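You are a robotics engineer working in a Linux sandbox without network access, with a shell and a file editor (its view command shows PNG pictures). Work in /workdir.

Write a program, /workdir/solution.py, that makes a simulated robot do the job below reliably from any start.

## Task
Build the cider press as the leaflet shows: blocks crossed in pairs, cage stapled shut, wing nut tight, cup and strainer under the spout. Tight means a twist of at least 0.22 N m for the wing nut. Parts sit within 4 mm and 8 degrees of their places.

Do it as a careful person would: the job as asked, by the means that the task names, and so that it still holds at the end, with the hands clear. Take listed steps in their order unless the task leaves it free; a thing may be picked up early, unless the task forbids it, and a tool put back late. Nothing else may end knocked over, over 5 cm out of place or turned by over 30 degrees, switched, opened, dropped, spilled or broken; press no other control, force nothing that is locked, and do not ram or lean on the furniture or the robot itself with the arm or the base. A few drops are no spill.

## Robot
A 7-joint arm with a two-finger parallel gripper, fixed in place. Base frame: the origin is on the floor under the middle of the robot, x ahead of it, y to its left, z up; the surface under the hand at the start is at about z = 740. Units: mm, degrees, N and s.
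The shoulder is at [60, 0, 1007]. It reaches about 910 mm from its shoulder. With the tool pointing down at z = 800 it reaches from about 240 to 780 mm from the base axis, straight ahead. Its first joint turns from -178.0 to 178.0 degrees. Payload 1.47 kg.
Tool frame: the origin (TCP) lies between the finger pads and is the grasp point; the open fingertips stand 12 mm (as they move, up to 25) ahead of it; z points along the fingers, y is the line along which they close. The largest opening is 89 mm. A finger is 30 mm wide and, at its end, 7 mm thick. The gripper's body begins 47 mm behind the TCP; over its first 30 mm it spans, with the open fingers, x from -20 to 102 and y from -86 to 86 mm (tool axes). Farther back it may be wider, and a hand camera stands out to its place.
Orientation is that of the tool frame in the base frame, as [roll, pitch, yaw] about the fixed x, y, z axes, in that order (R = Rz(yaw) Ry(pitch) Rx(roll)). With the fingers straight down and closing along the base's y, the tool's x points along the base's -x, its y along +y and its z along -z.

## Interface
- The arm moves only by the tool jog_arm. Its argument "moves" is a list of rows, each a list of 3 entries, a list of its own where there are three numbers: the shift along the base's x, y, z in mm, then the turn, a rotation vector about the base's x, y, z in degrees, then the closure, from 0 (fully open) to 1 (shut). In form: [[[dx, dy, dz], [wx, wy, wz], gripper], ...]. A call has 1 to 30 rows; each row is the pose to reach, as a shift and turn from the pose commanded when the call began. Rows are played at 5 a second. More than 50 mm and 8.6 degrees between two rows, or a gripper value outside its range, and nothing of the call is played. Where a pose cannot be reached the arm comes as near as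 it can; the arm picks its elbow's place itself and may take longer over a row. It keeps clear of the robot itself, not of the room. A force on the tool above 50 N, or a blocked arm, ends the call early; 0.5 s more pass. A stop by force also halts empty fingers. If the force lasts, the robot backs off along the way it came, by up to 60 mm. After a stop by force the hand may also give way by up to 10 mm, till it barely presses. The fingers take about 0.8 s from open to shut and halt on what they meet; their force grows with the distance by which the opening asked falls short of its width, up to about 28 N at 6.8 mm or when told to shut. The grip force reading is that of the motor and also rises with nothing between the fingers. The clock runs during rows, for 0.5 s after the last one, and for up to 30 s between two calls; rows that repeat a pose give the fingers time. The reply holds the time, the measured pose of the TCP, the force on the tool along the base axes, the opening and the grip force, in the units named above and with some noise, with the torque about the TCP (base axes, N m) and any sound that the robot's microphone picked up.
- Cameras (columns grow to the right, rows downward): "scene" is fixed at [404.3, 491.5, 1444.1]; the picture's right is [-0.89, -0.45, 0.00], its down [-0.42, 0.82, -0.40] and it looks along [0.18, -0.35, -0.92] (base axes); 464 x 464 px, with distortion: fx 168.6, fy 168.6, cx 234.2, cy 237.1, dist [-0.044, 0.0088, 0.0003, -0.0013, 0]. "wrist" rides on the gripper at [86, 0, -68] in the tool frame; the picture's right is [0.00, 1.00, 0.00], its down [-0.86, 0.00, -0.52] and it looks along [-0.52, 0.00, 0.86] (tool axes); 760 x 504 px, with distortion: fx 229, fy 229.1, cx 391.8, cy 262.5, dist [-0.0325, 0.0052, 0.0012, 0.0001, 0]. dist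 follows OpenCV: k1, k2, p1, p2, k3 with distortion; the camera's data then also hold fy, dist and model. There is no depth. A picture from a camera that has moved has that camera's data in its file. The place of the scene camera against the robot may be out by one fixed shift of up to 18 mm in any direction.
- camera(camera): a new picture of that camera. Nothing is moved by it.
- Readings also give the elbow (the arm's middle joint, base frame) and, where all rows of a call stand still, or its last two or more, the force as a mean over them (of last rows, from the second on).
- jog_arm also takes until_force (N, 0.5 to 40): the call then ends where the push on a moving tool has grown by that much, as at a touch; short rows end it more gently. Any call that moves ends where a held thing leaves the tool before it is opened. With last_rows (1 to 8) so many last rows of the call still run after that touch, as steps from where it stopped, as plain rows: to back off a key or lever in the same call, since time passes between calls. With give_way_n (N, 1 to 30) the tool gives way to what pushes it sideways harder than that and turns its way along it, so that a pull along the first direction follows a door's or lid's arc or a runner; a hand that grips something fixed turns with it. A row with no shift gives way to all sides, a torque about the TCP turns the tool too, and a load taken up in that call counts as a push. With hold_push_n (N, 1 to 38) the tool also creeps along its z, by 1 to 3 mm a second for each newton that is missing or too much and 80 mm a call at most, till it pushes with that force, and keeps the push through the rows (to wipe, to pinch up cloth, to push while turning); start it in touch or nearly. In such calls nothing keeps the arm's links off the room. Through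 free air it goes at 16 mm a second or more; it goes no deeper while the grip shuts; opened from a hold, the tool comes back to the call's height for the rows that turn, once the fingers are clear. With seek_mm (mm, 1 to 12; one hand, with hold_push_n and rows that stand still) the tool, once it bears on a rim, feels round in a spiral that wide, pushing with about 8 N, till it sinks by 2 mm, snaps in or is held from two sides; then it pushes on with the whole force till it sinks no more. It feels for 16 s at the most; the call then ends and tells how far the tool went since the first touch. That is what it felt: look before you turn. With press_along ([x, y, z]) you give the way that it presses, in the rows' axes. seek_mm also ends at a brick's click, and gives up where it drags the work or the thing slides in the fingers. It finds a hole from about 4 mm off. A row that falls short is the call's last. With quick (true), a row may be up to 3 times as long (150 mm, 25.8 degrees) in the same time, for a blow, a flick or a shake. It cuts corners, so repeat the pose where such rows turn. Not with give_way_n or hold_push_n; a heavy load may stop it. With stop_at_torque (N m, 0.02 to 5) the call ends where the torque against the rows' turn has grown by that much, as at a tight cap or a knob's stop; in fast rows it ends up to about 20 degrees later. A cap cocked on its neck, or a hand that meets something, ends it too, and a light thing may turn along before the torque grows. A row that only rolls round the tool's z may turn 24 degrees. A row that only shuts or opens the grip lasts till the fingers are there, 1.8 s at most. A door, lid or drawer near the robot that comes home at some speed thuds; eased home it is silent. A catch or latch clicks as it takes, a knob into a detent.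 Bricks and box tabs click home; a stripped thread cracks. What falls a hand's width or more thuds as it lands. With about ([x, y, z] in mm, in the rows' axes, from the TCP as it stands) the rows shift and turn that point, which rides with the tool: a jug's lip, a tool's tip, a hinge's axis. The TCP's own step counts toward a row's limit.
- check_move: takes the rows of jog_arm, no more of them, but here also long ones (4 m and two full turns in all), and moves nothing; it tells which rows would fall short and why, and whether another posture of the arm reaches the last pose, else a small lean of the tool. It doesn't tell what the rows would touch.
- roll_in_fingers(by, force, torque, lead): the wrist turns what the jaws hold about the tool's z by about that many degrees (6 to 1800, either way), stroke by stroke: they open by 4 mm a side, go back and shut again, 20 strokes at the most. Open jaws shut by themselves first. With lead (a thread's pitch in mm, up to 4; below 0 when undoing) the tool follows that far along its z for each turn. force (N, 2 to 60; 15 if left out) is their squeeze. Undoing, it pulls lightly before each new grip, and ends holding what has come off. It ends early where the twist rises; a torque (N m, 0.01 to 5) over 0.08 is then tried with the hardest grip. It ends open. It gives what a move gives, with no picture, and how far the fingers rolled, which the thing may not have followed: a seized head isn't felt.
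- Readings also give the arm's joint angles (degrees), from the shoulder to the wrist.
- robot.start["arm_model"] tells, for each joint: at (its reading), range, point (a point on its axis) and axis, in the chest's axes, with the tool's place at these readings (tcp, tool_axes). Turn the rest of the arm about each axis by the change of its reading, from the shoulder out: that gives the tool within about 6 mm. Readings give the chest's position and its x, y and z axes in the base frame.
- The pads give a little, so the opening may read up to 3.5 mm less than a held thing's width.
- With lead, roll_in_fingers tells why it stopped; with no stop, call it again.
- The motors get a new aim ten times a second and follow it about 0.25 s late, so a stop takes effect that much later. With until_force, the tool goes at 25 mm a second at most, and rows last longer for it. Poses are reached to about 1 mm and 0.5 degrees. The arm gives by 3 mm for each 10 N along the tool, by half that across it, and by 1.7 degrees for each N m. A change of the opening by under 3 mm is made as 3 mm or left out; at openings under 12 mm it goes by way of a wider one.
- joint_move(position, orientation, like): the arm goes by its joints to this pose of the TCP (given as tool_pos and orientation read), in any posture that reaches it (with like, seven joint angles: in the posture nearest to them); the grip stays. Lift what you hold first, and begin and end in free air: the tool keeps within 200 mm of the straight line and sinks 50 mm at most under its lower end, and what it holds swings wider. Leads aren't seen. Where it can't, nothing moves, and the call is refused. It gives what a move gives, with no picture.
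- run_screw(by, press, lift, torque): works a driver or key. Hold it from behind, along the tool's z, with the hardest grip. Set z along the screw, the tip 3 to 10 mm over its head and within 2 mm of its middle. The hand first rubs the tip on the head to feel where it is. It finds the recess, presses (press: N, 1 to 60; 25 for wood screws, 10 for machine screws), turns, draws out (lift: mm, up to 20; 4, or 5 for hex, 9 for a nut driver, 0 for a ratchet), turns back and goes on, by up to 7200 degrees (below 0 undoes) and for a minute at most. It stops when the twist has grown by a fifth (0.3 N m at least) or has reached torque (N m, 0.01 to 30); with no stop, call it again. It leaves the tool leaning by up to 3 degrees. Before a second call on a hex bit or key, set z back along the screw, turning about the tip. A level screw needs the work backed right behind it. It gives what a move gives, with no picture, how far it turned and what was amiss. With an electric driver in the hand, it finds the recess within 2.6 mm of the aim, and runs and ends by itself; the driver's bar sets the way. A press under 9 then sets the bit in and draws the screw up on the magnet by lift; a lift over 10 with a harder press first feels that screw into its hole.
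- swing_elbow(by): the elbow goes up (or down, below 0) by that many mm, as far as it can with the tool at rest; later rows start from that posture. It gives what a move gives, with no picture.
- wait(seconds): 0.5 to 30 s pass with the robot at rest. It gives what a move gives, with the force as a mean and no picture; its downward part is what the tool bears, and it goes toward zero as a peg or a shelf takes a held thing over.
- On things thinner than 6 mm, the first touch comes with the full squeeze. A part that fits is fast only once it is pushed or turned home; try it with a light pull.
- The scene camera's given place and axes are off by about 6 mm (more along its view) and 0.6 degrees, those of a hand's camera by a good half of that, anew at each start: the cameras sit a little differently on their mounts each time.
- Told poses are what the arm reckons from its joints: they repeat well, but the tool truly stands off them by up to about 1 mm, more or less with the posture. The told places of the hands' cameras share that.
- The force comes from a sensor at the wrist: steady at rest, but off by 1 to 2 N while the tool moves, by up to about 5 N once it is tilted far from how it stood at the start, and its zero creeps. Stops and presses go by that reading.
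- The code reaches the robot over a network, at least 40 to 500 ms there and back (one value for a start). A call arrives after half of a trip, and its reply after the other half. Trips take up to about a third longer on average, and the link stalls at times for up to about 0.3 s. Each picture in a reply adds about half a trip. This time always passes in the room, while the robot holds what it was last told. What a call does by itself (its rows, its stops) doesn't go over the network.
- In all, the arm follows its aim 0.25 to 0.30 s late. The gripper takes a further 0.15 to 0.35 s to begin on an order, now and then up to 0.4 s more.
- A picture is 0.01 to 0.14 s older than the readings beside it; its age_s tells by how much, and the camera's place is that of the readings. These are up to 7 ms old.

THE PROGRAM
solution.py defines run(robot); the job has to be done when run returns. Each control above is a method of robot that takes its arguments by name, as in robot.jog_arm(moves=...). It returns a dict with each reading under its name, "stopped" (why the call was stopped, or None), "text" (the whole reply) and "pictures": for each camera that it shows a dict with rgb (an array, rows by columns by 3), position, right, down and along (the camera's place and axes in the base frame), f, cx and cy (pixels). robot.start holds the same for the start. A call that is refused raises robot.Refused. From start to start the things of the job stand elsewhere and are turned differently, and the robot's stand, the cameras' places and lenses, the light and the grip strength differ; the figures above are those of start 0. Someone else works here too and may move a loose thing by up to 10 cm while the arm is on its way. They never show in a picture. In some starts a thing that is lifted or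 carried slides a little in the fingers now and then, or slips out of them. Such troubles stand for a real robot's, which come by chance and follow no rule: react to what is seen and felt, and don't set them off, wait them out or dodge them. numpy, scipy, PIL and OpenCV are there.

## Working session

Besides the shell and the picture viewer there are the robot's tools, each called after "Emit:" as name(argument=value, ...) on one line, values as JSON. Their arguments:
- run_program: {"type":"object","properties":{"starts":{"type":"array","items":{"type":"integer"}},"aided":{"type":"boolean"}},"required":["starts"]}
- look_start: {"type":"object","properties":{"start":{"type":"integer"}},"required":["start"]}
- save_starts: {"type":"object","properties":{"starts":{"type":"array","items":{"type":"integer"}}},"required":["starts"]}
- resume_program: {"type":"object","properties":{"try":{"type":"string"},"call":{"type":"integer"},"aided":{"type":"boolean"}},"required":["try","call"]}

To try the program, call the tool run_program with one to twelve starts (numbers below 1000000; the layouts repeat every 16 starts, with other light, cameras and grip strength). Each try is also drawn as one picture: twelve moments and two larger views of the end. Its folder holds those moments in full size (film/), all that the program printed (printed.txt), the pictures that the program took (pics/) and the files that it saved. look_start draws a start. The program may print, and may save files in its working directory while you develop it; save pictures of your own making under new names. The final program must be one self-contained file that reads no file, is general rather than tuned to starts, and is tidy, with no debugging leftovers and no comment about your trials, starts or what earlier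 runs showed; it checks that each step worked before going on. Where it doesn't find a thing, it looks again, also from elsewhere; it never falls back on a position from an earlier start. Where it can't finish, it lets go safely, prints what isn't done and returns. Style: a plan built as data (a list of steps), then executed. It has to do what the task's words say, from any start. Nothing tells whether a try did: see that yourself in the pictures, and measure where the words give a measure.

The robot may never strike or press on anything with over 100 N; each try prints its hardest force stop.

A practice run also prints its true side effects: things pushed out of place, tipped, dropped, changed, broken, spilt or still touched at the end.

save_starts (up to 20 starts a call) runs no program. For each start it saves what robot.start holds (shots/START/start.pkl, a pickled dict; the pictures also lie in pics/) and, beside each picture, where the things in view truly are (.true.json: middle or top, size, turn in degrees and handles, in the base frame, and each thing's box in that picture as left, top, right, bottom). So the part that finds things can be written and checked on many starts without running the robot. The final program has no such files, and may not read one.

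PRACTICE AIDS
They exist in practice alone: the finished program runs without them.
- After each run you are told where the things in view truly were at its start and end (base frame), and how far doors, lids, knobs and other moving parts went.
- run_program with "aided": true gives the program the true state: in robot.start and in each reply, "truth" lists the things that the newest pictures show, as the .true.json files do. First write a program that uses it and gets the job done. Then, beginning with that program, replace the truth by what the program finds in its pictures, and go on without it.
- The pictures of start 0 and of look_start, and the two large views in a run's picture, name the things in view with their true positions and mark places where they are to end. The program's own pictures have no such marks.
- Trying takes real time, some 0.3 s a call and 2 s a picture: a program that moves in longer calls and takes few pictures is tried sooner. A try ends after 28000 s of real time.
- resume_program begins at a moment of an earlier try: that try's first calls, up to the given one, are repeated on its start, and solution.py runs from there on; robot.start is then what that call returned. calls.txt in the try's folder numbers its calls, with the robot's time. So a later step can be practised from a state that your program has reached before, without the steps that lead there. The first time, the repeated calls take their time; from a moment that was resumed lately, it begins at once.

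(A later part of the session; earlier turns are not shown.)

```bash
cd /workdir && cat src/00* 2>/dev/null; cat src/10_geometry.py src/20_hand.py src/25_parts.py
```

```text
from contextlib import suppress
from copy import copy
from dataclasses import dataclass, field, replace
from functools import cached_property, lru_cache
from itertools import cycle, dropwhile, islice, product
from operator import itemgetter

import cv2
import numpy as np
from scipy import fft, linalg
from scipy.spatial import ConvexHull
from scipy.spatial.transform import Rotation

# ------------------------------------------------------------------ geometry

UP = np.array([0.0, 0.0, 1.0])


def shift(x=0.0, y=0.0, z=0.0):
    pose = np.eye(4)
    pose[:3, 3] = x, y, z
    return pose


def turn(x=0.0, y=0.0, z=0.0):
    """The pose of a rotation vector, in degrees."""
    pose = np.eye(4)
    pose[:3, :3] = cv2.Rodrigues(np.radians([float(x), float(y), float(z)]))[0]
    return pose


def inverse(pose):
    back = np.eye(4)
    back[:3, :3] = pose[:3, :3].T
    back[:3, 3] = -pose[:3, :3].T @ pose[:3, 3]
    return back


def apply(pose, points):
    return np.asarray(points, float) @ pose[:3, :3].T + pose[:3, 3]


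def unit(vectors):
    return vectors / np.maximum(np.linalg.norm(vectors, axis=-1, keepdims=True), 1e-9)


def wrap(degrees):
    return (degrees + 180.0) % 360.0 - 180.0


def yaw_of(pose):
    return np.degrees(np.arctan2(pose[1, 0], pose[0, 0]))


def between(start, end):
    """Shift and rotation vector, in the base's axes, from one pose to another."""
    spin = Rotation.from_matrix(end[:3, :3] @ start[:3, :3].T).as_rotvec(degrees=True)
    return end[:3, 3] - start[:3, 3], spin


def apart(start, end):
    """Distance and angle between two poses."""
    return tuple(np.linalg.norm(part) for part in between(start, end))


def moved(pose, by, spin=(0, 0, 0)):
    """A pose shifted, and turned about its own origin, in the base's axes."""
    return shift(*(pose[:3, 3] + by)) @ turn(*spin) @ shift(*-pose[:3, 3]) @ pose


def spun(pose, angle, about=None):
    """A pose turned about the vertical through a point, or through its origin."""
    about = pose[:3, 3] if about is None else about
    return shift(*about) @ turn(z=angle) @ shift(*-about) @ pose


def level(pose):
    """A pose at the same place and with the same heading, but level."""
    return shift(*pose[:3, 3]) @ turn(z=yaw_of(pose))


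def steps_to(start, end, length, angle):
    """Poses along the straight way, the end included, no more than that length and angle apart."""
    by, spin = between(start, end)
    count = max(1, int(np.ceil(max(np.linalg.norm(by) / length, np.linalg.norm(spin) / angle))))
    return [moved(start, by * share, spin * share) for share in np.arange(1, count + 1) / count]


def arc(radius, first=0.0, last=360.0, count=25):
    angles = np.radians(np.linspace(first, last, count))
    return radius * np.c_[np.cos(angles), np.sin(angles)]


def at_height(outline, z):
    return np.c_[outline, np.full(len(outline), float(z))]


def skin(corners, spacing):
    """Points all over the surface of a convex solid."""
    points = []
    for a, b, c in corners[ConvexHull(corners).simplices]:
        count = int(max(np.linalg.norm([b - a, c - a, c - b], axis=1)) / (spacing / 2)) + 1
        points += [a + (i * (b - a) + j * (c - a)) / count for i in range(count + 1) for j in range(count + 1 - i)]
    points = np.vstack([corners, points])
    thinned = np.unique(np.floor(points / spacing), axis=0, return_index=True)[1]
    return np.vstack([corners, points[thinned]])


class Shape:
    """A rigid thing: convex solids, which hide and obstruct, and the edges that a picture shows."""

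    def __init__(self, gleams=False):
        self.gleams, self.hulls, self.rounds = gleams, [], []
        self.edge_points, self.edge_ways = np.zeros((0, 3)), np.zeros((0, 3))
        self.planes, self.first_plane = np.zeros((0, 4)), []

    def solid(self, corners, at=np.eye(4)):
        corners = apply(at, corners)
        faces = ConvexHull(corners).equations
        faces = faces[np.unique(faces.round(3) + 0.0, axis=0, return_index=True)[1]]
        self.hulls.append(corners)
        self.first_plane.append(len(self.planes))
        self.planes = np.vstack([self.planes, faces])
        self.corners = np.vstack(self.hulls)
        self.middle, self.half = (self.corners.min(0) + self.corners.max(0)) / 2, np.ptp(self.corners, axis=0) / 2
        self.radius = np.linalg.norm(self.corners - self.middle, axis=1).max()
        return self

    def path(self, corners, at=np.eye(4), spacing=3.0):
        corners = apply(at, corners)
        for a, b in zip(corners[:-1], corners[1:]):
            count = max(1, int(np.linalg.norm(b - a) / spacing + 0.37))
            self.edge_points = np.vstack([self.edge_points, a + np.outer((np.arange(count) + 0.5) / count, b - a)])
            self.edge_ways = np.vstack([self.edge_ways, np.tile(unit(b - a), (count, 1))])
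        return self

    def circle(self, radius, z, at=np.eye(4), first=0.0, last=360.0):
        count = max(16, int(np.radians(last - first) * radius / 3.0))
        rim = at_height(arc(radius, first, last, 2 * count + 1)[1::2], z)
        self.edge_points = np.vstack([self.edge_points, apply(at, rim)])
        self.edge_ways = np.vstack([self.edge_ways, unit(np.cross(UP, rim)) @ at[:3, :3].T])
        return self

    def prism(self, outline, z0, z1, at=np.eye(4), edges=True):
        low, high = at_height(outline, z0), at_height(outline, z1)
        if edges:
            for corners in [np.vstack([low, low[:1]]), np.vstack([high, high[:1]]), *zip(low, high)]:
                self.path(corners, at)
        return self.solid(np.vstack([low, high]), at)

    def box(self, x0, x1, y0, y1, z0, z1, at=np.eye(4), edges=True):
        return self.prism([(x0, y0), (x1, y0), (x1, y1), (x0, y1)], z0, z1, at, edges)

    def drum(self, radius, z0, z1, at=np.eye(4), rims=True, sides=True):
        if rims:
            self.circle(radius, z0, at).circle(radius, z1, at)
        if sides and z1 - z0 > 6:
            self.rod(*apply(at, np.outer((z0 + 1.3, z1 - 1.3), UP)), radius, radius)
        return self.prism(arc(radius, count=13 if radius < 10 else 25)[:-1], z0, z1, at, edges=False)

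    def rod(self, a, b, radius_a, radius_b, spacing=2.6, faces=np.zeros((0, 3))):
        """The outline of a round surface from a to b, all round or only between faces with these normals."""
        count = max(2, int(np.linalg.norm(b - a) / spacing))
        shares = (np.arange(count)[:, None] + 0.5) / count
        self.rounds.append((a + shares * (b - a), unit(b - a), radius_a + shares * (radius_b - radius_a), faces))
        return self

    def rounded_box(self, half_sizes, radius, at):
        signs = np.array(list(product((-1, 1), repeat=3)))
        inner = apply(at, signs * (np.array(half_sizes) - radius))
        for a, b in zip(*np.nonzero(np.triu(signs @ signs.T == 1))):
            self.rod(inner[a], inner[b], radius, radius, 1.8, (at[:3, :3] * signs[a]).T[signs[a] == signs[b]])
        ball = radius * unit(np.array(list(product((-1, 0, 1), repeat=3)), float))
        return self.solid((inner[:, None] + ball @ at[:3, :3].T).reshape(-1, 3))

    @cached_property
    def skin(self):
        return np.vstack([skin(hull, 9.0) for hull in self.hulls])

    def laid(self, pose):
        """The pose, turned like this one, in which the shape lies on z = 0 with its middle over the origin."""
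        return shift(*-apply(pose, self.middle)[:2], -apply(pose, self.corners)[:, 2].min()) @ pose

    def edges(self, eye):
        """Points on the edges and outlines that an eye there may see, and their directions."""
        points, ways = [self.edge_points], [self.edge_ways]
        for line, axis, radii, faces in self.rounds:
            toward = eye - line[0] - axis * ((eye - line[0]) @ axis)
            sine = radii.mean() / max(np.linalg.norm(toward), 1e-6)
            for side in (-1, 1) if sine < 0.8 else ():
                out = sine * unit(toward) + side * np.sqrt(1 - sine ** 2) * np.cross(axis, unit(toward))
                if (faces @ out > -0.01).all():
                    points.append(line + radii * out)
                    ways.append(np.tile(unit(points[-1][-1] - points[-1][0]), (len(line), 1)))
        return np.vstack(points), np.vstack(ways)

    def distance(self, points):
        """How far, at least, each point lies outside."""
        heights = points @ self.planes[:, :3].T + self.planes[:, 3]
        return np.maximum.reduceat(heights, self.first_plane, axis=1).min(1)

    def hides(self, eye, points, grow=-0.35):
        """Which points the solids, grown by that much, hide from the eye."""
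        start = points @ self.planes[:, :3].T + self.planes[:, 3] - grow
        rate = unit(eye - points) @ self.planes[:, :3].T
        cross = -start / np.where(np.abs(rate) < 1e-9, 1e-9, rate)
        entering = rate <= -1e-9
        enter = np.maximum.reduceat(np.where(entering, cross, 0.0), self.first_plane, axis=1)
        leave = np.minimum.reduceat(np.where(entering, np.inf, cross), self.first_plane, axis=1)
        leave = np.minimum(leave, np.linalg.norm(eye - points, axis=1)[:, None])
        return (leave > np.maximum(enter, 0.0) + 0.05).any(1)


def clearance(points, bodies, far=20.0):
    """How near points come to these (shape, pose) bodies; far, if they keep farther off than that."""
    least = far
    for shape, pose in bodies:
        local = apply(inverse(pose), points)
        local = local[(np.abs(local - shape.middle) < shape.half + least).all(1)]
        if len(local):
            least = min(least, shape.distance(local).min())
    return least


# ------------------------------------------------------------------ the hand

OPEN = 88.8
WRIST = 247.0       # how far the wrist lies behind the TCP


def tool_down(yaw, lean=0.0):
    """Fingers down with the camera toward yaw; a lean tips the hand's back toward the camera's side."""
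    return turn(z=yaw) @ turn(y=lean) @ turn(x=180)


def tip_of(gap):
    """How far the fingertips stand ahead of the TCP at an opening."""
    return np.sqrt(55.0 ** 2 - (gap / 2 - 9.0) ** 2) - 29.9


def hand_shape(gap):
    """Fingers, linkage and body at an opening, in the tool's frame."""
    return _hand_shape(int(round(gap)))


@lru_cache(maxsize=None)
def _hand_shape(gap):
    half, tip, hand = gap / 2, tip_of(gap), Shape()
    for at in (np.eye(4), turn(z=180)):
        hand.box(-15.5, 15.5, half, half + 7, tip - 39, tip, at, edges=False)
        hand.box(-13, 13, half + 4, half + 12, tip - 44, tip - 11, at, edges=False)
        knuckle = [(half + 33, tip - 58), (half + 33, tip - 68), (half + 5, tip - 50)]
        for rest in ([(half + 5, tip - 36), (half + 17, tip - 38)], [(48, -97), (14, -76)]):
            hand.solid([(x, y, z) for x in (-13, 13) for y, z in knuckle + rest], at)
    return hand.solid([(x * a, y * b, z) for a in (-1, 1) for b in (-1, 1) for x, y, z in (
        (20, 40, -47), (15, 50, -49), (26, 44, -56), (20, 54, -60), (30, 30, -77), (22, 54, -90),
        (34, 20, -110), (38, 12, -150), (20, 47, -145))])


@lru_cache(maxsize=None)
def _hand_skin(gap):
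    rear = Shape().box(-58, -30, -16, 16, -123, -85, edges=False)
    rear.solid([(x, y, z) for y in (-22, 22) for x, z in ((104, -56), (120, -84), (112, -102), (84, -106), (66, -78))])
    rear.solid([(x, y, z) for y in (-10, 10) for x, z in ((76, -86), (86, -100), (30, -132), (30, -112))])
    rear.drum(39, -190, -150).box(-11, 11, -56, -30, -184, -162, edges=False)
    hulls = _hand_shape(gap).hulls
    pads, links = hulls[0:8:4], hulls[1:4] + hulls[5:]
    return (np.vstack([skin(hull, 5.0) for hull in pads]),
            np.vstack([skin(hull, 9.0) for hull in links + rear.hulls]))


def hand_skin(gap):
    """Points on the two pads, and on all the rest of the hand with its camera and boxes."""
    return _hand_skin(int(round(gap)))


@dataclass(eq=False)
class Grip:
    """A way to hold a thing: the tool's pose in the thing's frame, and the point between the pads.

    With a skew the jaws come on turned by that much, and line the thing up as they shut.
    For an axial grip they have to come and go along the fingers.
    """
    pose: np.ndarray
    point: np.ndarray
    width: float
    cost: float
    skew: float = 0.0
    axial: bool = False

    @property
    def opening(self):
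        return min(OPEN, self.width + 22 + 0.9 * abs(self.skew))

    @property
    def release(self):
        return self.width + 9


def pinches(floor, height, width, yaws, leans, offsets=(0,), skews=(0,), cost=0.0):
    """Grips on a thing of some width that rises by a height from the floor down to which the pads may reach."""
    pad = np.array([(x, 0, tip_of(width) - z) for x in np.linspace(-15, 15, 31) for z in range(38)])
    grips = []
    for yaw, lean, offset, skew in product(yaws, leans, offsets, skews):
        across, _, up = apply(tool_down(0, lean), pad).T
        at = floor @ turn(z=yaw) @ shift(offset)
        pose = at @ shift(-across[up < up.min() + height].mean(), 0, -up.min()) @ tool_down(0, lean)
        grips.append(Grip(pose, at[:3, 3], width, cost + (lean / 30) ** 2 + (offset / 30) ** 2 + abs(skew) / 8, skew))
    return grips


# ----------------------------------------------------------------- the things
# Each shape stands on z = 0 as it lies on the table. The press's x axis runs from the spindle to the spout.

TABLE = 740.0
TABLE_TOP = np.array([(-660, -230), (740, 470)])    # its corners, in the press's frame
BOARD, FLOOR, SPINDLE_TOP, CUP_X = 16.0, 103.3, 247.4, 131.8
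LUG_X, LUG_Y, LUG_TOP = 12.0, 91.0, 86.0
LUGS = [(LUG_X, LUG_Y, LUG_TOP), (LUG_X, -LUG_Y, LUG_TOP)]
REST_TOP = 32.3
LYING = shift(0, 9, 6) @ turn(x=90)     # a staple on its side, from the frame in which its legs point down
LEG = 25.0
BLOCK_SIDES = 22, 20                    # as the jaws read them: its width and its height
NUT_START, NUT_SEAT, PITCH = FLOOR + 129.5, FLOOR + 119.3, 2.0
LEDGES = (BOARD, *(FLOOR + z for z in (4, 20, 36, 56, 76, 96)))     # heights at which a fallen thing may lie on the press
STANDOFF = 45.0                         # the last look at a thing is from this far above the grip


def press_shape():
    press = Shape().box(-110.3, 173.7, -107, 107, 0, BOARD).drum(98.8, 99, FLOOR, rims=False, sides=False)
    for radius, z in ((98.8, 114.3), (93.6, 114.3), (93.6, FLOOR), (98.8, 99)):
        press.circle(radius, z, first=10, last=350)
    for angle in range(15, 360, 15):
        press.box(93.6, 98.3, -12.6, 12.6, 99, 114.3, turn(z=angle), edges=False)
    for side in (1, -1):
        press.box(-2, 2, side * 71.3, side * 87.4, FLOOR, 116)
        press.box(98.8, 117.2, side * 11.3, side * 14.7, 99.5, 112.3)
        press.box(-13, 13, -3.5, 3.5, BOARD, BOARD + 8, shift(CUP_X - 11, side * 31.5) @ turn(z=side * 18), edges=False)
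    press.box(93.6, 117.2, -11.3, 11.3, 99.5, FLOOR, edges=False)
    press.drum(6.7, FLOOR, SPINDLE_TOP - 5, rims=False).drum(4, SPINDLE_TOP - 5, SPINDLE_TOP, rims=False, sides=False)
    press.circle(4, SPINDLE_TOP).circle(27.1, BOARD, shift(CUP_X)).circle(23.8, BOARD, shift(CUP_X))
    for angle in (60, 180, 300):
        press.drum(6.5, BOARD, 99, turn(z=angle) @ shift(88.7), rims=False)
    return press


def cage_shape():
    cage = Shape()
    for stave in range(8):
        cage.box(70.7, 78.3, -11.15, 11.15, 0, 94, turn(z=(stave - 3.5) * 22.12))
    for z0, z1 in ((14, 30), (70, 86)):
        cage.circle(80.5, z0, first=-84, last=84).circle(80.5, z1, first=-84, last=84)
        for angle in range(-77, 78, 14):
            cage.box(78.3, 80, -9.8, 9.8, z0, z1, turn(z=angle), edges=False)
    for side in (1, -1):
        at = shift(LUG_X, side * LUG_Y)
        cage.drum(7.3, 69, LUG_TOP, at).circle(3.3, LUG_TOP, at)
    return cage


def moon_shape():
    moon = Shape().box(24.2, 43.4, -42.6, 42.6, 12, 26).prism(arc(65.6, -76, 76, 13), 0, 12, edges=False)
    for side in (1, -1):
        moon.prism([(1, side * 15.5), (1, side * 65.6), (16, side * 63.6), (16, side * 8)], 0, 12, edges=False)
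    for z in (0, 12):
        moon.circle(65.6, z, first=-89, last=89).circle(15.5, z, first=-86, last=86)
        moon.path([(1, 15.5, z), (1, 65.6, z)]).path([(1, -15.5, z), (1, -65.6, z)])
    return moon


def nut_shape():
    nut = Shape().drum(14.8, 0, 20).circle(7.6, 20)
    wing = [(13, 2), (21.5, 6.3), (29.7, 20.5), (29.1, 32), (26.8, 35.3), (18.2, 34.1), (13, 20)]
    for angle in (0, 180):
        nut.prism(wing, -3.9, 3.9, turn(z=angle) @ turn(x=90))
    return nut


def staple_shape():
    staple = Shape(gleams=True).rounded_box((17.5, 5.6, 8.4), 2.5, LYING @ shift(z=9))
    for side in (1, -1):
        at = LYING @ shift(side * LUG_X)
        staple.drum(1.9, -19.5, 0, at, rims=False).drum(0.6, -LEG, -19.5, at, rims=False, sides=False)
        staple.rod(*apply(at, [(0, 0, -19.5), (0, 0, -LEG)]), 1.9, 0.5, spacing=1.3)
        staple.path([(-0.3, 0, -LEG), (0.3, 0, -LEG)], at, spacing=0.2)
    return staple


def cup_shape():
    cup = Shape().drum(27, 0, 54).circle(23.9, 54).circle(27, 43.9).circle(27, 49.5)
    cup.drum(3.5, 14, 41, shift(45.3), rims=False)
    for z in (12.9, 42.8):
        cup.drum(3.5, 27, 43, shift(z=z) @ turn(y=90), rims=False)
    return cup.path([(29, -3.4, 44), (47, -3.4, 44), (48.8, 0, 44), (47, 3.4, 44), (29, 3.4, 44)], spacing=1.5)


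def strainer_shape():
    strainer = Shape().circle(29, 17).circle(26.9, 17).circle(29, 7).circle(19.9, 9).circle(15.9, 2)
    for angle in range(0, 360, 20):
        strainer.box(26.9, 28.6, -5, 5, 7, 17, turn(z=angle), edges=False)
        strainer.box(19.9, 28, -4.4, 4.4, 7, 9, turn(z=angle), edges=False)
    return strainer.drum(17, 0, 2, rims=False, sides=False)


def rest_shape():
    rest = Shape().box(-44.8, 44.8, -29.8, 29.8, 0, REST_TOP)
    for x in (-24, 24):
        for y in (-LUG_X, LUG_X):
            rest.circle(3.5, REST_TOP, shift(x, y))
    return rest


def leaflet_shape():
    """The sheet leans back along its x axis; its foot lies along y."""
    leaflet = Shape().prism([(0, 0), (0, 4), (151, 265), (190, 0)], -210, 210, turn(x=90), edges=False)
    for y in (-210, -120, -40, 40, 120, 210):
        leaflet.path([(0, y, 4.5), (136, y, 240)], spacing=8)
    return leaflet.path([(0, -210, 4), (0, 210, 4)], spacing=8)


@dataclass(eq=False)
class Stance:
    """A way to lie on the table, and the stance to which a thing is turned next on its way back upright."""
    pose: np.ndarray
    period: float
    spots: np.ndarray
    grips: list
    then: "Stance" = None

    @property
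    def drop(self):
        """How far above the table a thing that was taken from this stance is let go."""
        return 2.0 if self.then else 0.0


@dataclass(eq=False)
class Kind:
    """A kind of thing: how many there are, their shape, its turn of symmetry, where it shows which colour, its grips."""
    name: str
    count: int
    shape: Shape
    period: float
    colour: str
    spots: np.ndarray
    grips: list = ()
    heights: tuple = (0.0,)     # above the table, at which it may be found

    def __post_init__(self):
        self.stances = [Stance(self.shape.laid(shift()), self.period, self.spots, self.grips)]

    def may_topple(self, rotation, period, spots, grips, then=None):
        """Adds a stance, with those of the grips at which the hand keeps clear of the thing itself."""
        def fits(grip):
            hand = np.vstack(hand_skin(grip.release))
            return all(clearance(apply(grip.pose, hand - back * UP), [(self.shape, shift())], 1) >= 1 for back in (0, 12))
        grips = [replace(grip, axial=True) for grip in grips if fits(grip)]
        self.stances.append(Stance(self.shape.laid(rotation), period, spots, grips, then or self.stances[0]))
        return self.stances[-1]

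    def stance_at(self, pose):
        return max(self.stances, key=lambda stance: stance.pose[2, :3] @ pose[2, :3])

    def spots_at(self, pose):
        return apply(pose, self.stance_at(pose).spots)


def spots_along(x0, x1, y, z):
    return at_height(np.c_[np.linspace(x0, x1, 9), np.full(9, y)], z)


LEANS, FAR_LEANS, SKEWS = (0, 12, -12, 24, -24, 35, -36, -48), (-36, -48, -56), (25, -25, 42, -42)
PRESS = Kind("press", 1, press_shape(), 360, "red", at_height(arc(50), FLOOR))
LEAFLET = Kind("leaflet", 1, leaflet_shape(), 360, "pale",
               np.array([(x, y, 6 + x * 1.73) for x in range(10, 71, 15) for y in range(-180, 181, 60)]))
WALL = Kind("wall", 1, Shape().box(-900, 900, 480, 600, -50, 900, edges=False), 360, "pale", np.zeros((0, 3)))
CAGE = Kind("cage half", 2, cage_shape(), 360, "wood", at_height(arc(74.5, -77.4, 77.4, 8), 94),
            [grip for gap in (0, 1, -1, 2, -2) for grip in
             pinches(turn(z=22.12 * gap) @ shift(74.8, 0, 70), 24, 11.4, (90, -90), LEANS, cost=2.5 * abs(gap))])
DISC = Kind("drain disc", 1, Shape().drum(67.8, 0, 10).drum(13.8, 10, 24).circle(7.9, 24), 0, "wood",
            at_height(arc(50), 10), pinches(shift(z=12), 12, 27.6, (0,), (0, 20, -20, 37, 41, -40)))
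MOON = Kind("half-moon board", 2, moon_shape(), 360, "wood", at_height(arc(55, -80, 80, 12), 12),
            pinches(shift(33.8, 0, 14), 12, 19.2, (90, -90), LEANS, (0, 14, -14, 24, -24))
            + pinches(shift(33.8, 0, 14), 12, 19.2, (90, -90), FAR_LEANS, skews=SKEWS))
REST = Kind("staple rest", 1, rest_shape(), 180, "wood", spots_along(-35, 35, 0, REST_TOP))
PLATE = Kind("pressure plate", 1, Shape().drum(43.8, 0, 6).drum(15.7, 6, 18).circle(8, 18), 0, "red",
             at_height(arc(32), 6), pinches(shift(z=8), 10, 31.4, (0,), LEANS))
CUP = Kind("cup", 1, cup_shape(), 360, "pale", at_height(arc(25.5), 54),
           pinches(shift(z=32), 22, 54, (0, 180), LEANS)
           + pinches(shift(z=32), 22, 54, (25, -25, 48, -48, 132, -132, 155, -155), LEANS, cost=1)
           + pinches(shift(z=47.5), 6.5, 54, (70, -70, 90, -90, 110, -110), LEANS, cost=4))
BLOCK = Kind("block", 6, Shape().box(-49.7, 49.7, -10.85, 10.85, 0, 20), 180, "wood", spots_along(-42, 42, 0, 20),
             pinches(shift(z=3), 17, BLOCK_SIDES[0], (0,), LEANS, (0, 22, -22, 30, -30))
             + pinches(shift(z=3), 17, BLOCK_SIDES[0], (0,), FAR_LEANS, skews=SKEWS))
STRAINER = Kind("strainer", 1, strainer_shape(), 0, "grey", at_height(arc(23), 9),
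                pinches(shift(z=4), 13, 58, (0,), LEANS))
WASHER = Kind("washer", 1, Shape().drum(17.6, 0, 5).circle(8.4, 5), 0, "brass", at_height(arc(13), 5),
              pinches(shift(z=-3), 8, 35.2, (0,), LEANS) + pinches(shift(z=1.6), 3.4, 35.2, (0,), LEANS, cost=5),
              (8.2, 0.0))
NUT = Kind("wing nut", 1, nut_shape(), 180, "dark",
           np.vstack([at_height(arc(11, count=9), 20), [(22, 0, 34), (-22, 0, 34)]]),
           pinches(shift(z=3), 17, 29.6, (0,), LEANS) + pinches(shift(z=18.5), 14, 59, (90,), LEANS, cost=2)
           + pinches(shift(z=3), 17, 29.6, (20, -20), FAR_LEANS, cost=3))
STAPLE = Kind("staple", 2, staple_shape(), 360, "brass", spots_along(-13, 13, 0, 12),
              pinches(shift(z=2), 9.5, 35, (90, -90), (0, 10, -10, 20, -20, 35, -35, -45, -50, -55))
              + pinches(shift(z=2), 9.5, 35, (90, -90), FAR_LEANS, skews=(20, -20))
              + pinches(shift(0, 12.7, 2), 9.5, 42.6, (0, 180), (0, 6, -6, 12, -12, 20, -20), cost=6)
              + pinches(LYING @ shift(z=3), 15, 35, (90, -90), (0, 12, -12, -24, -36), (0, 6, -6))
              + pinches(LYING @ shift(z=3), 15, 35, (90, -90), (24,), (0, 6, -6), cost=2)
              + pinches(LYING @ shift(z=10), 8, 11, (0, 180), (0, -12, -24, -36), cost=8))
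KINDS = [PRESS, LEAFLET, CAGE, DISC, MOON, REST, PLATE, CUP, BLOCK, STRAINER, WASHER, NUT, STAPLE]
TINTS = {   # the least and the most redness, yellowness and lightness, against the table's grey
    "red": ((0.55, -0.3, -2.0), (2.5, 0.5, 0.3)),
    "wood": ((0.08, 0.17, -0.9), (0.5, 0.68, 0.7)),
    "brass": ((0.0, 0.55, -0.9), (0.55, 2.5, 1.0)),
    "dark": ((-0.18, -0.18, -3.0), (0.2, 0.2, -0.3)),
    "pale": ((-0.15, -0.15, 0.03), (0.22, 0.22, 2.0)),
    "grey": ((-0.15, -0.15, -0.5), (0.15, 0.15, 1.2)),
}


def add_toppled_stances():
    """A toppled thing is taken with the hand leaning far to one side, and set up with it leaning to the other."""
    leans, on_side = (0, -20, -45, -50, -55, 35), turn(x=90)

    spots = at_height(arc(74.5, -55, 55, 6), 47)
    grips = [grip for side in (1, -1) for grip in
             pinches(turn(z=side * 77.4) @ shift(74.8, 0, 42) @ turn(x=-side * 90) @ shift(z=-8), 19, 9, (90, -90),
                     (0, 20, -20, 38, -38, 48, -48))
             + pinches(turn(z=side * 66.4) @ shift(74.8, 0, 75), 19, 11, (90, -90), (42, -42, -52), cost=1)
             + pinches(turn(z=side * 55.3) @ shift(74.8, 0, 75), 19, 10, (90, -90), (42, -42, -52), cost=2)]
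    on_its_back = CAGE.may_topple(turn(y=90), 360, spots, grips)
    for rotation in (turn(y=90) @ turn(z=11), turn(y=90) @ turn(z=-11), turn(y=-90)):
        CAGE.may_topple(rotation, 360, spots, grips)
    CAGE.may_topple(turn(x=180), 360, at_height(spots[:, :2], 0), grips, on_its_back)

    def topple_nut(rotation, then=None):
        lying = NUT.shape.laid(rotation)
        floor = inverse(lying) @ shift(*apply(lying, 25 * UP)[:2], 2.5)
        return NUT.may_topple(rotation, 360, at_height(arc(8), 10), pinches(floor, 10, 58, (90, -90), leans), then)
    topple_nut(on_side @ turn(z=22))
    topple_nut(on_side @ turn(z=-22))
    topple_nut(turn(x=125), topple_nut(on_side))

    for handle in (-31, 90, 211):
        rotation = on_side @ turn(z=handle)
        CUP.may_topple(rotation, 360, at_height(arc(15), 25),
                       pinches(shift(z=35) @ inverse(rotation) @ shift(z=-8), 14, 54, (90, -90), leans))

    spots, (width, height) = spots_along(-42, 42, 0, 10), BLOCK_SIDES
    on_end = BLOCK.may_topple(turn(y=-90), 180, spots, pinches(shift(25, 0, 3), 17, width, (180,), (-45, -50, -55))
                              + pinches(shift(35, 0, 10) @ turn(y=90), 14, width, (0,), (0, -20)))
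    BLOCK.may_topple(on_side, 180, spots, pinches(shift(25, -8, 10) @ inverse(on_side), 18, height, (180,), leans), on_end)


add_toppled_stances()


@dataclass(eq=False)
class Thing:
    kind: Kind
    pose: np.ndarray
    sure: bool = True       # the last look at its place showed it there
    built: bool = False
    setbacks: int = 0
    falls: int = 0
    way_out: tuple = ()     # offsets by which it leaves a tight place, the farthest first
    failed: tuple = ()      # the grips that have gone wrong on it
    fallen: bool = False    # it is missing, and may lie in any stance and on top of others
    haunts: tuple = ()      # where it was last taken from and bound for: poses, each with its way out

    @property
    def body(self):
        return self.kind.shape, self.pose

    @property
    def middle(self):
        return apply(self.pose, self.kind.shape.middle)

    @property
    def stance(self):
        return self.kind.stance_at(self.pose)
```

```bash
cd /workdir && cat src/30_vision.py
```

```text
# -------------------------------------------------------------------- vision

SUM = np.ones((1, 3), np.float32)


def told_camera(picture):
    """The pose of a picture's camera as the robot tells it."""
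    pose = shift(*picture["position"])
    axes = np.array([picture["right"], picture["down"], picture["along"]], float)
    pose[:3, :3] = Rotation.from_matrix(axes.T).as_matrix()
    return pose


def edge_field(image):
    """How clear the edges at each pixel are (0 to 1), with twice their normal's angle as the phase."""
    dx, dy = (cv2.Sobel(image, -1, *order, scale=0.125) for order in ((1, 0), (0, 1)))
    square = cv2.transform(dx * dx - dy * dy, SUM) + 2j * cv2.transform(dx * dy, SUM)
    return square / (np.abs(square) + (0.012 * (cv2.transform(image, SUM) + 120)) ** 2)


class View:
    """A picture of the hand's camera, with the tool's pose, the camera's place on it and the jaws' opening."""

    def __init__(self, picture, tool, mount, gap):
        self.rgb = np.ascontiguousarray(picture["rgb"])
        self.smooth = cv2.GaussianBlur(self.rgb.astype(np.float32), (0, 0), 0.6)
        self.tool, self.mount, self.gap = tool, mount, gap
        self.focus = np.array([picture["f"], picture.get("fy", picture["f"])], float)
        self.centre = np.array([picture["cx"], picture["cy"]], float) - 0.5
        self.warp = np.array(picture.get("dist", np.zeros(5)), float)

    @property
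    def camera(self):
        return self.tool @ self.mount

    @property
    def eye(self):
        return self.camera[:3, 3]

    @cached_property
    def dulled(self):
        """The same view with all that is as yellow as brass painted flat, so that its gleams give no edges."""
        view, (_, green, blue) = copy(self), np.split(self.smooth, 3, axis=2)
        brass = np.clip(((green - blue) / (green + blue + 25) - 0.1) / 0.3, 0, 1)
        view.smooth = self.smooth * (1 - brass) ** 2 + brass * np.float32([255, 255, 0])
        vars(view).pop("blurred_edges", None)
        return view

    def suited(self, shape):
        return self.dulled if shape.gleams else self

    @cached_property
    def blurred_edges(self):
        edges = edge_field(self.smooth)
        return cv2.GaussianBlur(np.dstack([edges.real, edges.imag]).astype(np.float32), (0, 0), 2.0)

    def project(self, points):
        """Pixels of points; those behind or far beside the camera land outside the picture."""
        local = apply(inverse(self.camera), points)
        depth = np.maximum(local[..., 2], 1e-3)
        x, y = np.clip(local[..., 0] / depth, -3, 3), np.clip(local[..., 1] / depth, -3, 3)
        k1, k2, p1, p2, k3 = self.warp
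        r2 = x * x + y * y
        gain = 1 + r2 * (k1 + r2 * (k2 + r2 * k3))
        bent = [x * gain + 2 * p1 * x * y + p2 * (r2 + 2 * x * x), y * gain + p1 * (r2 + 2 * y * y) + 2 * p2 * x * y]
        return np.stack(bent, -1) * self.focus + self.centre

    def bearings(self, pixels):
        """Unit rays through pixels, in the camera's axes."""
        bent = ((np.asarray(pixels, float) - self.centre) / self.focus).reshape(-1, 1, 2)
        flat = cv2.undistortPoints(bent, np.eye(3), self.warp).reshape(-1, 2)
        return unit(at_height(flat, 1.0))

    def sample(self, pixels, image=None):
        pixels = pixels.astype(np.float32)
        return cv2.remap(self.smooth if image is None else image, pixels[..., 0], pixels[..., 1], cv2.INTER_LINEAR,
                         borderMode=cv2.BORDER_REPLICATE)

    def in_frame(self, pixels, margin=4):
        return ((pixels >= margin) & (pixels < np.array(self.rgb.shape[1::-1]) - margin)).all(-1)

    def shows(self, points, things=()):
        """Which points lie in the picture, hidden neither by the hand nor by these (shape, pose) things."""
        free = self.in_frame(self.project(points))
        for shape, pose, grow in [(hand_shape(self.gap), self.tool, 1.2)] + [(*thing, -0.35) for thing in things]:
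            if free.any():
                back = inverse(pose)
                free[free] = ~shape.hides(apply(back, self.eye), apply(back, points[free]), grow)
        return free

    def tint(self, points):
        """Redness, yellowness and lightness at these points, against the grey of the table round about."""
        around = at_height(np.vstack([arc(radius) for radius in range(40, 241, 40)]) + points[:, :2].mean(0), TABLE)
        spots, table = (np.log(self.sample(self.project(where)[None])[0] + 5) for where in (points, around))
        table = table[np.argsort(np.ptp(table, axis=1) + ~self.shows(around))[:len(table) // 3]]
        red, green, blue = np.median(spots, 0) - np.median(table, 0)
        return np.array([red - green, green - blue, green])

    def across(self, points, ways):
        """Pixels of edge points, and unit steps in the picture across their edges."""
        pixels = self.project(points)
        along = unit(self.project(points + 0.1 * ways) - pixels)
        return pixels, along[..., ::-1] * (-1, 1)

    def steepness(self, pixels, normals, reach):
        """Offsets across each edge, the colour's slope at them, and the brightness round about."""
        offsets = np.arange(-reach - 1.0, reach + 1.01, 0.5)
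        line = pixels[:, None] + offsets[:, None] * normals[:, None]
        along = np.c_[normals[:, 1], -normals[:, 0]][:, None]
        colours = (self.sample(line - along) + self.sample(line) + self.sample(line + along)) / 3
        slope = np.linalg.norm(colours[:, 2:] - colours[:, :-2], axis=2)
        return offsets[1:-1], slope, colours.mean((1, 2))[:, None] + 40.0

    def nearest_edges(self, pixels, normals, reach):
        """For each point: how far across lies the likeliest edge of the picture, and how clear that is (0 to 1)."""
        offsets, slope, light = self.steepness(pixels, normals, reach)
        before, here, after = slope[:, :-2], slope[:, 1:-1], slope[:, 2:]
        clear = np.where((here >= before) & (here > after), np.clip((here - 2.5) / light / 0.1, 0, 1), 0.0)
        merit = clear * (here / light) ** 0.25 * np.exp(-(offsets[1:-1] / (0.6 * reach + 0.4)) ** 2)
        best = np.arange(len(pixels)), merit.argmax(1)
        fine = 0.25 * (before - after)[best] / np.minimum((before + after - 2 * here)[best], -1e-6)
        return offsets[1:-1][best[1]] + np.clip(fine, -0.25, 0.25), clear[best]


def visible_edges(shape, pose, view, others):
    """The edge points of a shape that a view shows, and their directions, in the shape's axes."""
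    points, ways = shape.edges(apply(inverse(pose), view.eye))
    placed = apply(pose, points)
    end_on = np.abs((unit(placed - view.eye) * (ways @ pose[:3, :3].T)).sum(1)) > 0.97
    keep = view.shows(placed, [(shape, pose), *others]) & ~end_on
    return points[keep], ways[keep]


def misfit(view, pose, edges, reach):
    """For placed edge points: the pixels that each moves per mm, that it is off, and how clear its edge is."""
    points, ways = apply(pose, edges[0]), edges[1] @ pose[:3, :3].T
    pixels, normals = view.across(points, ways)
    rates = np.stack([((view.project(points + 0.1 * axis) - pixels) * normals).sum(1) / 0.1 for axis in np.eye(3)], 1)
    return (points, rates, *view.nearest_edges(pixels, normals, reach))


def leverage(points, rates, frame):
    """The pixels that points move per mm along, and per degree about, the axes of a frame."""
    return np.c_[rates @ frame[:3, :3], np.radians(np.cross(points - frame[:3, 3], rates)) @ frame[:3, :3]]


def borne_out(misses, clear):
    return np.minimum(2 * clear, 1) * (np.abs(misses) < 0.9)


def best_step(equations, strayed, leeway, reach):
    """The step that best explains the misses, with outliers played down, and the share of edges borne out."""
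    rows, misses, clear = (np.concatenate(part) for part in zip(*equations))
    stiffness, step = 1.0 / np.maximum(leeway, 1e-3) ** 2, np.zeros(len(leeway))
    for _ in range(4):
        trust = 0.5 * clear / (1 + ((misses - rows @ step) / (0.3 * reach)) ** 2)
        step = np.linalg.solve(rows.T * trust @ rows + np.diag(stiffness), rows.T * trust @ misses - stiffness * strayed)
    return step, borne_out(misses, clear).mean()


def fit(shape, guess, views, leeway, others=(), reaches=(6, 4, 3, 2, 2, 1.5, 1.5), frame=None):
    """Fits a shape's edges to pictures. Gives the pose and the share of its edges that the pictures bear out.

    leeway: how far the guess may be off along (mm) and about (degrees) the axes of a frame, or the base's at its middle.
    """
    frame = shift(*apply(guess, shape.middle)) if frame is None else frame
    pose, strayed, views = guess, np.zeros(6), [view.suited(shape) for view in views]
    for count, reach in enumerate(reaches):
        if count % 3 == 0:
            seen = [visible_edges(shape, pose, view, others) for view in views]
        misfits = [misfit(view, pose, edges, reach) for view, edges in zip(views, seen) if len(edges[0]) >= 8]
        if not misfits:
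            return guess, 0.0
        equations = [(leverage(points, rates, frame), misses, clear) for points, rates, misses, clear in misfits]
        step, support = best_step(equations, strayed, np.array(leeway, float), reach)
        strayed += step
        pose = frame @ shift(*strayed[:3]) @ turn(*strayed[3:]) @ inverse(frame) @ guess
    return pose, support


def weakest_support(shape, pose, view, others, axes):
    """The share of edges borne out among those that hold a shape against the shift, along some axes, for which it is least."""
    edges = visible_edges(shape, pose, view, others)
    if len(edges[0]) < 8:
        return 0.0
    _, rates, misses, clear = misfit(view.suited(shape), pose, edges, 1.5)
    rates = rates @ axes
    return linalg.eigvalsh(rates.T * borne_out(misses, clear) @ rates, rates.T @ rates + 1e-6 * np.eye(axes.shape[1]))[0]


def likeliest(shape, guess, view, moves, others, doubts=0.0):
    """The few unlike moves (poses that act on the guess) after which a shape's edges meet most edges of a picture."""
    points, ways = (part[::len(part) // 120 + 1] for part in visible_edges(shape, guess, view, others))
    if len(points) < 8:
        return []
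    turns = (moves @ guess)[:, :3, :3].transpose(0, 2, 1)
    placed = points @ turns + (moves @ guess)[:, None, :3, 3]
    pixels, normals = view.across(placed, ways @ turns)
    edges = view.sample(pixels, view.suited(shape).blurred_edges) @ [1, -1j]
    chosen = []
    for index in np.argsort(doubts - (edges * (normals @ [1, 1j]) ** 2).real.mean(1))[:100]:
        if all(np.linalg.norm(placed[index] - placed[other], axis=1).max() > 6 for other in chosen):
            chosen.append(index)
    return moves[chosen[:4]]


def locate(shape, guess, view, leeway, others, period, lead=0.08):
    """Fits a shape to a close view near a guess, or farther off if that leads by so much. Gives its pose and support."""
    def fit_from(start):
        pose, support = fit(shape, start, [view], leeway, others)
        return pose, (support + 2 * weakest_support(shape, pose, view, others, np.eye(3, 2))) / 3

    near = fit_from(guess)
    if near[1] > 0.8 - lead:
        return near
    span, spins = np.arange(-21, 22, 3), np.outer(range(-48, 49, 6) if period else [0], UP)
    moves = moves_about(apply(guess, shape.middle), product(span, span, [0]), spins)
    far = [fit_from(move @ guess) for move in likeliest(shape, guess, view, moves, others)]
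    return max([found for found in far if found[1] > near[1] + lead], key=lambda found: found[1], default=near)


def locate_held(shape, guess, point, view, others):
    """Fits a shape that the pads hold at a point. Gives its pose, and whether it has slid from the guess.

    One view tells little along its line of sight, so the guess holds unless a slide clearly changes the picture.
    """
    closing = view.tool[:3, 1]
    across = unit(np.cross(closing, apply(guess, point) - view.eye))
    axes = np.eye(4)
    axes[:3, :3] = np.c_[across, closing, np.cross(across, closing)]

    def fit_from(start, depth):
        pose, support = fit(shape, start, [view], (2, 0.7, depth, 1.5, 3 * depth, 1.5), others, (4, 3, 2, 1.5, 1.5),
                            shift(*apply(start, point)) @ axes)
        return pose, (support + 3 * weakest_support(shape, pose, view, others, across[:, None])) / 4

    def shows_slide(pose):
        return np.abs((apply(pose, shape.corners) - apply(near, shape.corners)) @ across).max() > 2.5

    near, support = fit_from(guess, 0.5)
    if support > 0.5 or len(visible_edges(shape, guess, view, others)[0]) < 25:
        return near, False
    down = unit(closing * closing[2] - UP)
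    slides, spins = np.array(list(product(np.arange(-6, 21, 2), (-3, 0, 3)))), np.arange(-40, 41, 4)
    moves = moves_about(apply(guess, point), slides @ [down, np.cross(down, closing)], np.outer(spins, closing))
    doubts = (((slides / (100, 20)) ** 2).sum(1)[:, None] + (spins / 100) ** 2).ravel()
    far = [fit_from(move @ guess, 1.0) for move in likeliest(shape, guess, view, moves, others, doubts)]
    far = [(pose, merit) for pose, merit in far if merit > max(support + 0.2, 0.55) and shows_slide(pose)]
    return (max(far, key=lambda found: found[1])[0], True) if far else (near, False)


def moves_about(point, shifts, spins):
    """All pairs of a shift and a turn about a point, as poses."""
    turns = np.array([shift(*point) @ turn(*spin) @ shift(*-point) for spin in spins])
    return (np.array([shift(*by) for by in shifts])[:, None] @ turns).reshape(-1, 4, 4)


def calibrate(shape, guess, views, others=()):
    """Fits a fixed thing together with the camera's place on the hand. Gives its pose, that place and the support."""
    leeway = np.array([20, 20, 0.2, 0.05, 0.05, 3, 3, 3, 8, 0.6, 0.6, 0.6])
    pose, mount, strayed = guess, views[0].mount, np.zeros(12)
    for count, reach in enumerate((10, 8, 6, 4, 3, 2, 2, 1.5, 1.5, 1.5)):
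        if count % 3 == 0:
            seen = [visible_edges(shape, pose, view, others) for view in views]
        equations = []
        for view, edges in zip(views, seen):
            if len(edges[0]) >= 8:
                points, rates, misses, clear = misfit(view, pose, edges, reach)
                rows = np.c_[leverage(points, rates, shift(*pose[:3, 3])), -leverage(points, rates, view.camera)]
                equations.append((rows, misses, clear))
        step, support = best_step(equations, strayed, leeway, reach)
        strayed += step
        pose, mount = moved(pose, step[:3], step[3:6]), mount @ shift(*step[6:9]) @ turn(*step[9:])
        for view in views:
            view.mount = mount
    return pose, mount, support


class Chart:
    """A patch of the table on which the edges of several pictures are laid together, height by height."""
    CELL, COARSE = 2.0, 8

    def __init__(self, frame, half_sizes, views, others):
        self.frame, self.views, self.others, self.layers = frame, views, others, {}
        self.counts = [fft.next_fast_len(int(half / self.CELL / self.COARSE * 2) + 1) for half in half_sizes]
        self.size = tuple(self.COARSE * count for count in self.counts)
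        cells = np.meshgrid(*((np.arange(count) + 0.5) * self.COARSE - 0.5 for count in self.counts))
        self.grid = self.place_of(np.stack(cells, -1).reshape(-1, 2))

    def place_of(self, cells):
        return apply(self.frame, at_height((cells - np.array(self.size) / 2) * self.CELL, 0))

    def spread(self, values):
        return cv2.resize(values.reshape(*self.counts[::-1], -1).astype(np.float32), self.size)

    def layer(self, height):
        """The spectrum of the edges' doubled directions at a height above the table."""
        if height not in self.layers:
            points, total, weights = self.grid + height * UP, 0.0, 0.02
            for view in self.views:
                trust = view.shows(points, self.others) * (400 / np.linalg.norm(points - view.eye, axis=1)) ** 4
                if trust.any():
                    trust = self.spread(np.minimum(trust, 3))
                    total = total + trust * edge_field(view.sample(self.spread(view.project(points))))
                    weights = weights + trust
            self.layers[height] = fft.fft2(np.zeros(self.size[::-1], np.complex64) + total / weights)
        return self.layers[height]

    def matches(self, shape, period, lying, level_count):
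        """The spots and headings, best first, at which the outline from above of a shape lying so meets most edges."""
        eye = shape.middle + 900 * lying[2, :3]
        points, ways = shape.edges(eye)
        keep = (np.abs(ways @ lying[2, :3]) < 0.3) & ~shape.hides(eye, points)
        points, ways = apply(lying, points[keep]), ways[keep] @ lying[:3, :3].T
        heights = np.round(points[:, 2] / 4) * 4
        levels, members = np.unique(heights, return_counts=True)
        levels = levels[np.argsort(-members)[:level_count]]
        best, yaws = np.full(self.size[::-1], -1, np.float32), np.zeros(self.size[::-1], np.float32)
        for yaw in np.linspace(0, period, int(np.radians(period) * shape.radius / 5) + 1, endpoint=False):
            spectrum = 0
            for level in levels:
                cells = np.round(apply(turn(z=yaw), points[heights == level])[:, 1::-1] / self.CELL).astype(int)
                normals = 1j * (ways[heights == level] @ [1, 1j, 0]) * np.exp(1j * np.radians(yaw))
                pattern = np.zeros(self.size[::-1], np.complex64)
                np.add.at(pattern, tuple((cells % self.size[::-1]).T), normals ** 2)
                spectrum = spectrum + self.layer(level) * fft.fft2(pattern).conj()
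            score = fft.ifft2(spectrum).real / np.isin(heights, levels).sum()
            yaws[score > best] = yaw
            best = np.maximum(best, score)
        rows, columns = np.nonzero((best == cv2.dilate(best, np.ones((13, 13)))) & (best > 0.33))
        for index in np.argsort(-best[rows, columns])[:150]:
            row, column = rows[index], columns[index]
            place = self.place_of(np.array([[column, row]]))[0]
            yield shift(*place) @ turn(z=yaw_of(self.frame) + yaws[row, column]), best[row, column]
```

```bash
cd /workdir && cat src/35_scene.py
```

```text
class Scene:
    """What is known of the things on the table."""

    def __init__(self):
        self.things, self.frame = [], None

    def on_table(self, points, margin=0.0):
        """Which points lie over the table, that far inside its edges."""
        local = apply(inverse(self.frame), points)[..., :2]
        return ((local > TABLE_TOP[0] + margin) & (local < TABLE_TOP[1] - margin)).all(-1)

    def of(self, kind):
        return [thing for thing in self.things if thing.kind is kind]

    def bodies(self, but=None):
        return [thing.body for thing in self.things if thing is not but]

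    def screens(self, but=None):
        """The bodies that are tall enough to hide others."""
        return [thing.body for thing in self.things if thing is not but and thing.sure and thing.kind is not WALL
                and (thing.built or thing.kind.shape.half[2] > 25)]

    def best_views(self, kind, pose, views, but=None):
        """The three nearest views that show most of a thing."""
        spots, screens = kind.spots_at(pose), self.screens(but)
        views = sorted(views, key=lambda view: np.linalg.norm(view.eye - pose[:3, 3]))
        return [view for view in views if view.shows(spots, screens).mean() > 0.6][:3]

    def may_be(self, kind, pose, fallen=False):
        """Whether such a thing could be there: on the table and clear of the others; only a fallen one may lie on them."""
        if kind is PRESS:
            return True
        if kind is LEAFLET and not (self.on_table(pose[:3, 3], 60) and pose[:3, 0] @ self.frame[:3, 1] > 0):
            return False
        spots, bodies = kind.spots_at(pose), [thing.body for thing in self.things if thing.sure]
        if fallen:
            inner = (spots + at_height(spots[:, :2], apply(pose, kind.shape.corners)[:, 2].min())) / 2
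            room = np.median([clearance(point[None], bodies) for point in inner])
        else:
            room = clearance(np.vstack([spots, at_height(spots[:, :2], TABLE + 4)]), bodies)
        return self.on_table(pose[:3, 3]) and room > 0.5

    def try_guess(self, kind, guess, views, fallen):
        """How well the views show such a thing near a guess, and at what pose; 0 where the colour is wrong."""
        views = self.best_views(kind, guess, views) if self.may_be(kind, guess, fallen) else []
        if not views:
            return 0.0, guess
        tint = np.median([view.tint(kind.spots_at(guess)) for view in views], 0)
        if (tint < TINTS[kind.colour][0]).any() or (tint > TINTS[kind.colour][1]).any():
            return 0.0, guess
        pose, support = fit(kind.shape, guess, views, (5, 5, 0.5, 0.1, 0.1, 5), self.screens(), (4, 3, 2, 2, 1.5))
        if fallen and support < 0.75:
            tilted, share = fit(kind.shape, guess, views, (6, 6, 8, 8, 8, 6), self.screens(), (6, 5, 4, 3, 3, 2, 2, 1.5))
            if share - 0.06 > support and apply(tilted, kind.shape.corners)[:, 2].min() > TABLE - 4:
                pose, support = tilted, share - 0.06
        if fallen and kind is CAGE:     # its top and bottom look much alike, but for the dark lugs
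            lugs = apply(pose @ shift(z=-8), LUGS)
            support -= 0.2 * max(np.median([view.tint(lugs)[2] for view in views]) + 0.6, 0)
        return support, pose

    def candidates(self, kind, lying, chart, least, fallen):
        """The poses at which a chart's pictures may show such a thing lying so, each with its merit."""
        stance = kind.stance_at(lying)
        for spot, score in chart.matches(kind.shape, stance.period, lying, 5 if stance.then else 2):
            guesses = [spot @ turn(z=angle) @ lying for angle in ((0, 180) if stance.period > 180 else (0,))]
            support, pose = max((self.try_guess(kind, guess, chart.views, fallen) for guess in guesses), key=itemgetter(0))
            if support + score / 2 > least:
                yield support + score / 2, pose

    def search(self, views, frame, half_sizes, kinds=KINDS, least=0.8):
        """Looks in a patch of the table for the things whose places aren't known; for fallen ones only in several views."""
        for kind in kinds:
            wanted = kind.count - sum(thing.sure for thing in self.of(kind))
            fallen = any(thing.fallen for thing in self.of(kind))
            if wanted <= 0 or (fallen and len(views) < 2):
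                continue
            chart, found = Chart(frame, half_sizes, views, self.screens()), []
            ways = [shift(z=height) for height in kind.heights + (LEDGES if fallen else ())]
            for lying in ways + [stance.pose for stance in kind.stances[1:] if fallen]:
                found += islice(self.candidates(kind, lying, chart, least, fallen), wanted + (3 if fallen else 8))
            for guess, _ in (haunt for thing in self.of(kind) if thing.fallen for haunt in thing.haunts):
                support, pose = self.try_guess(kind, guess, views, True)
                found += [(support + 0.3, pose)] if support + 0.3 > least else []
            for _, pose in sorted(found, key=itemgetter(0), reverse=True):
                if wanted and self.may_be(kind, pose, fallen):
                    self.enter(kind, pose)
                    wanted -= 1

    def enter(self, kind, pose):
        """Notes a thing that was found: the nearest that had gone missing, or a new one."""
        missing = [thing for thing in self.of(kind) if not thing.sure]
        if missing:
            thing = min(missing, key=lambda thing: apart(thing.pose, pose)[0])
            thing.pose, thing.sure, thing.fallen = pose, True, False
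            thing.way_out = next((way_out for haunt, way_out in thing.haunts if apart(haunt, pose)[0] < 6), ())
        else:
            self.things.append(Thing(kind, pose))

    def update(self, view, centre):
        """Checks the loose things round a place against a new picture, and finds those that have been moved."""
        for thing in self.things:
            loose = not (thing.built or thing.fallen) and np.linalg.norm(thing.middle - centre) < 300
            if loose and self.best_views(thing.kind, thing.pose, [view], thing):
                shape, screens = thing.kind.shape, self.screens(thing)
                pose, support = fit(shape, thing.pose, [view], (3, 3, 0.3, 0.1, 0.1, 3), screens, (3, 2, 1.5))
                support = (2 * support + weakest_support(shape, pose, view, screens, np.eye(3, 2))) / 3
                thing.sure = support > (0.5 if thing.sure else 0.65)
                if thing.sure:
                    thing.pose = pose
        self.search([view], shift(*centre[:2], TABLE), (300, 300), KINDS[2:])
```

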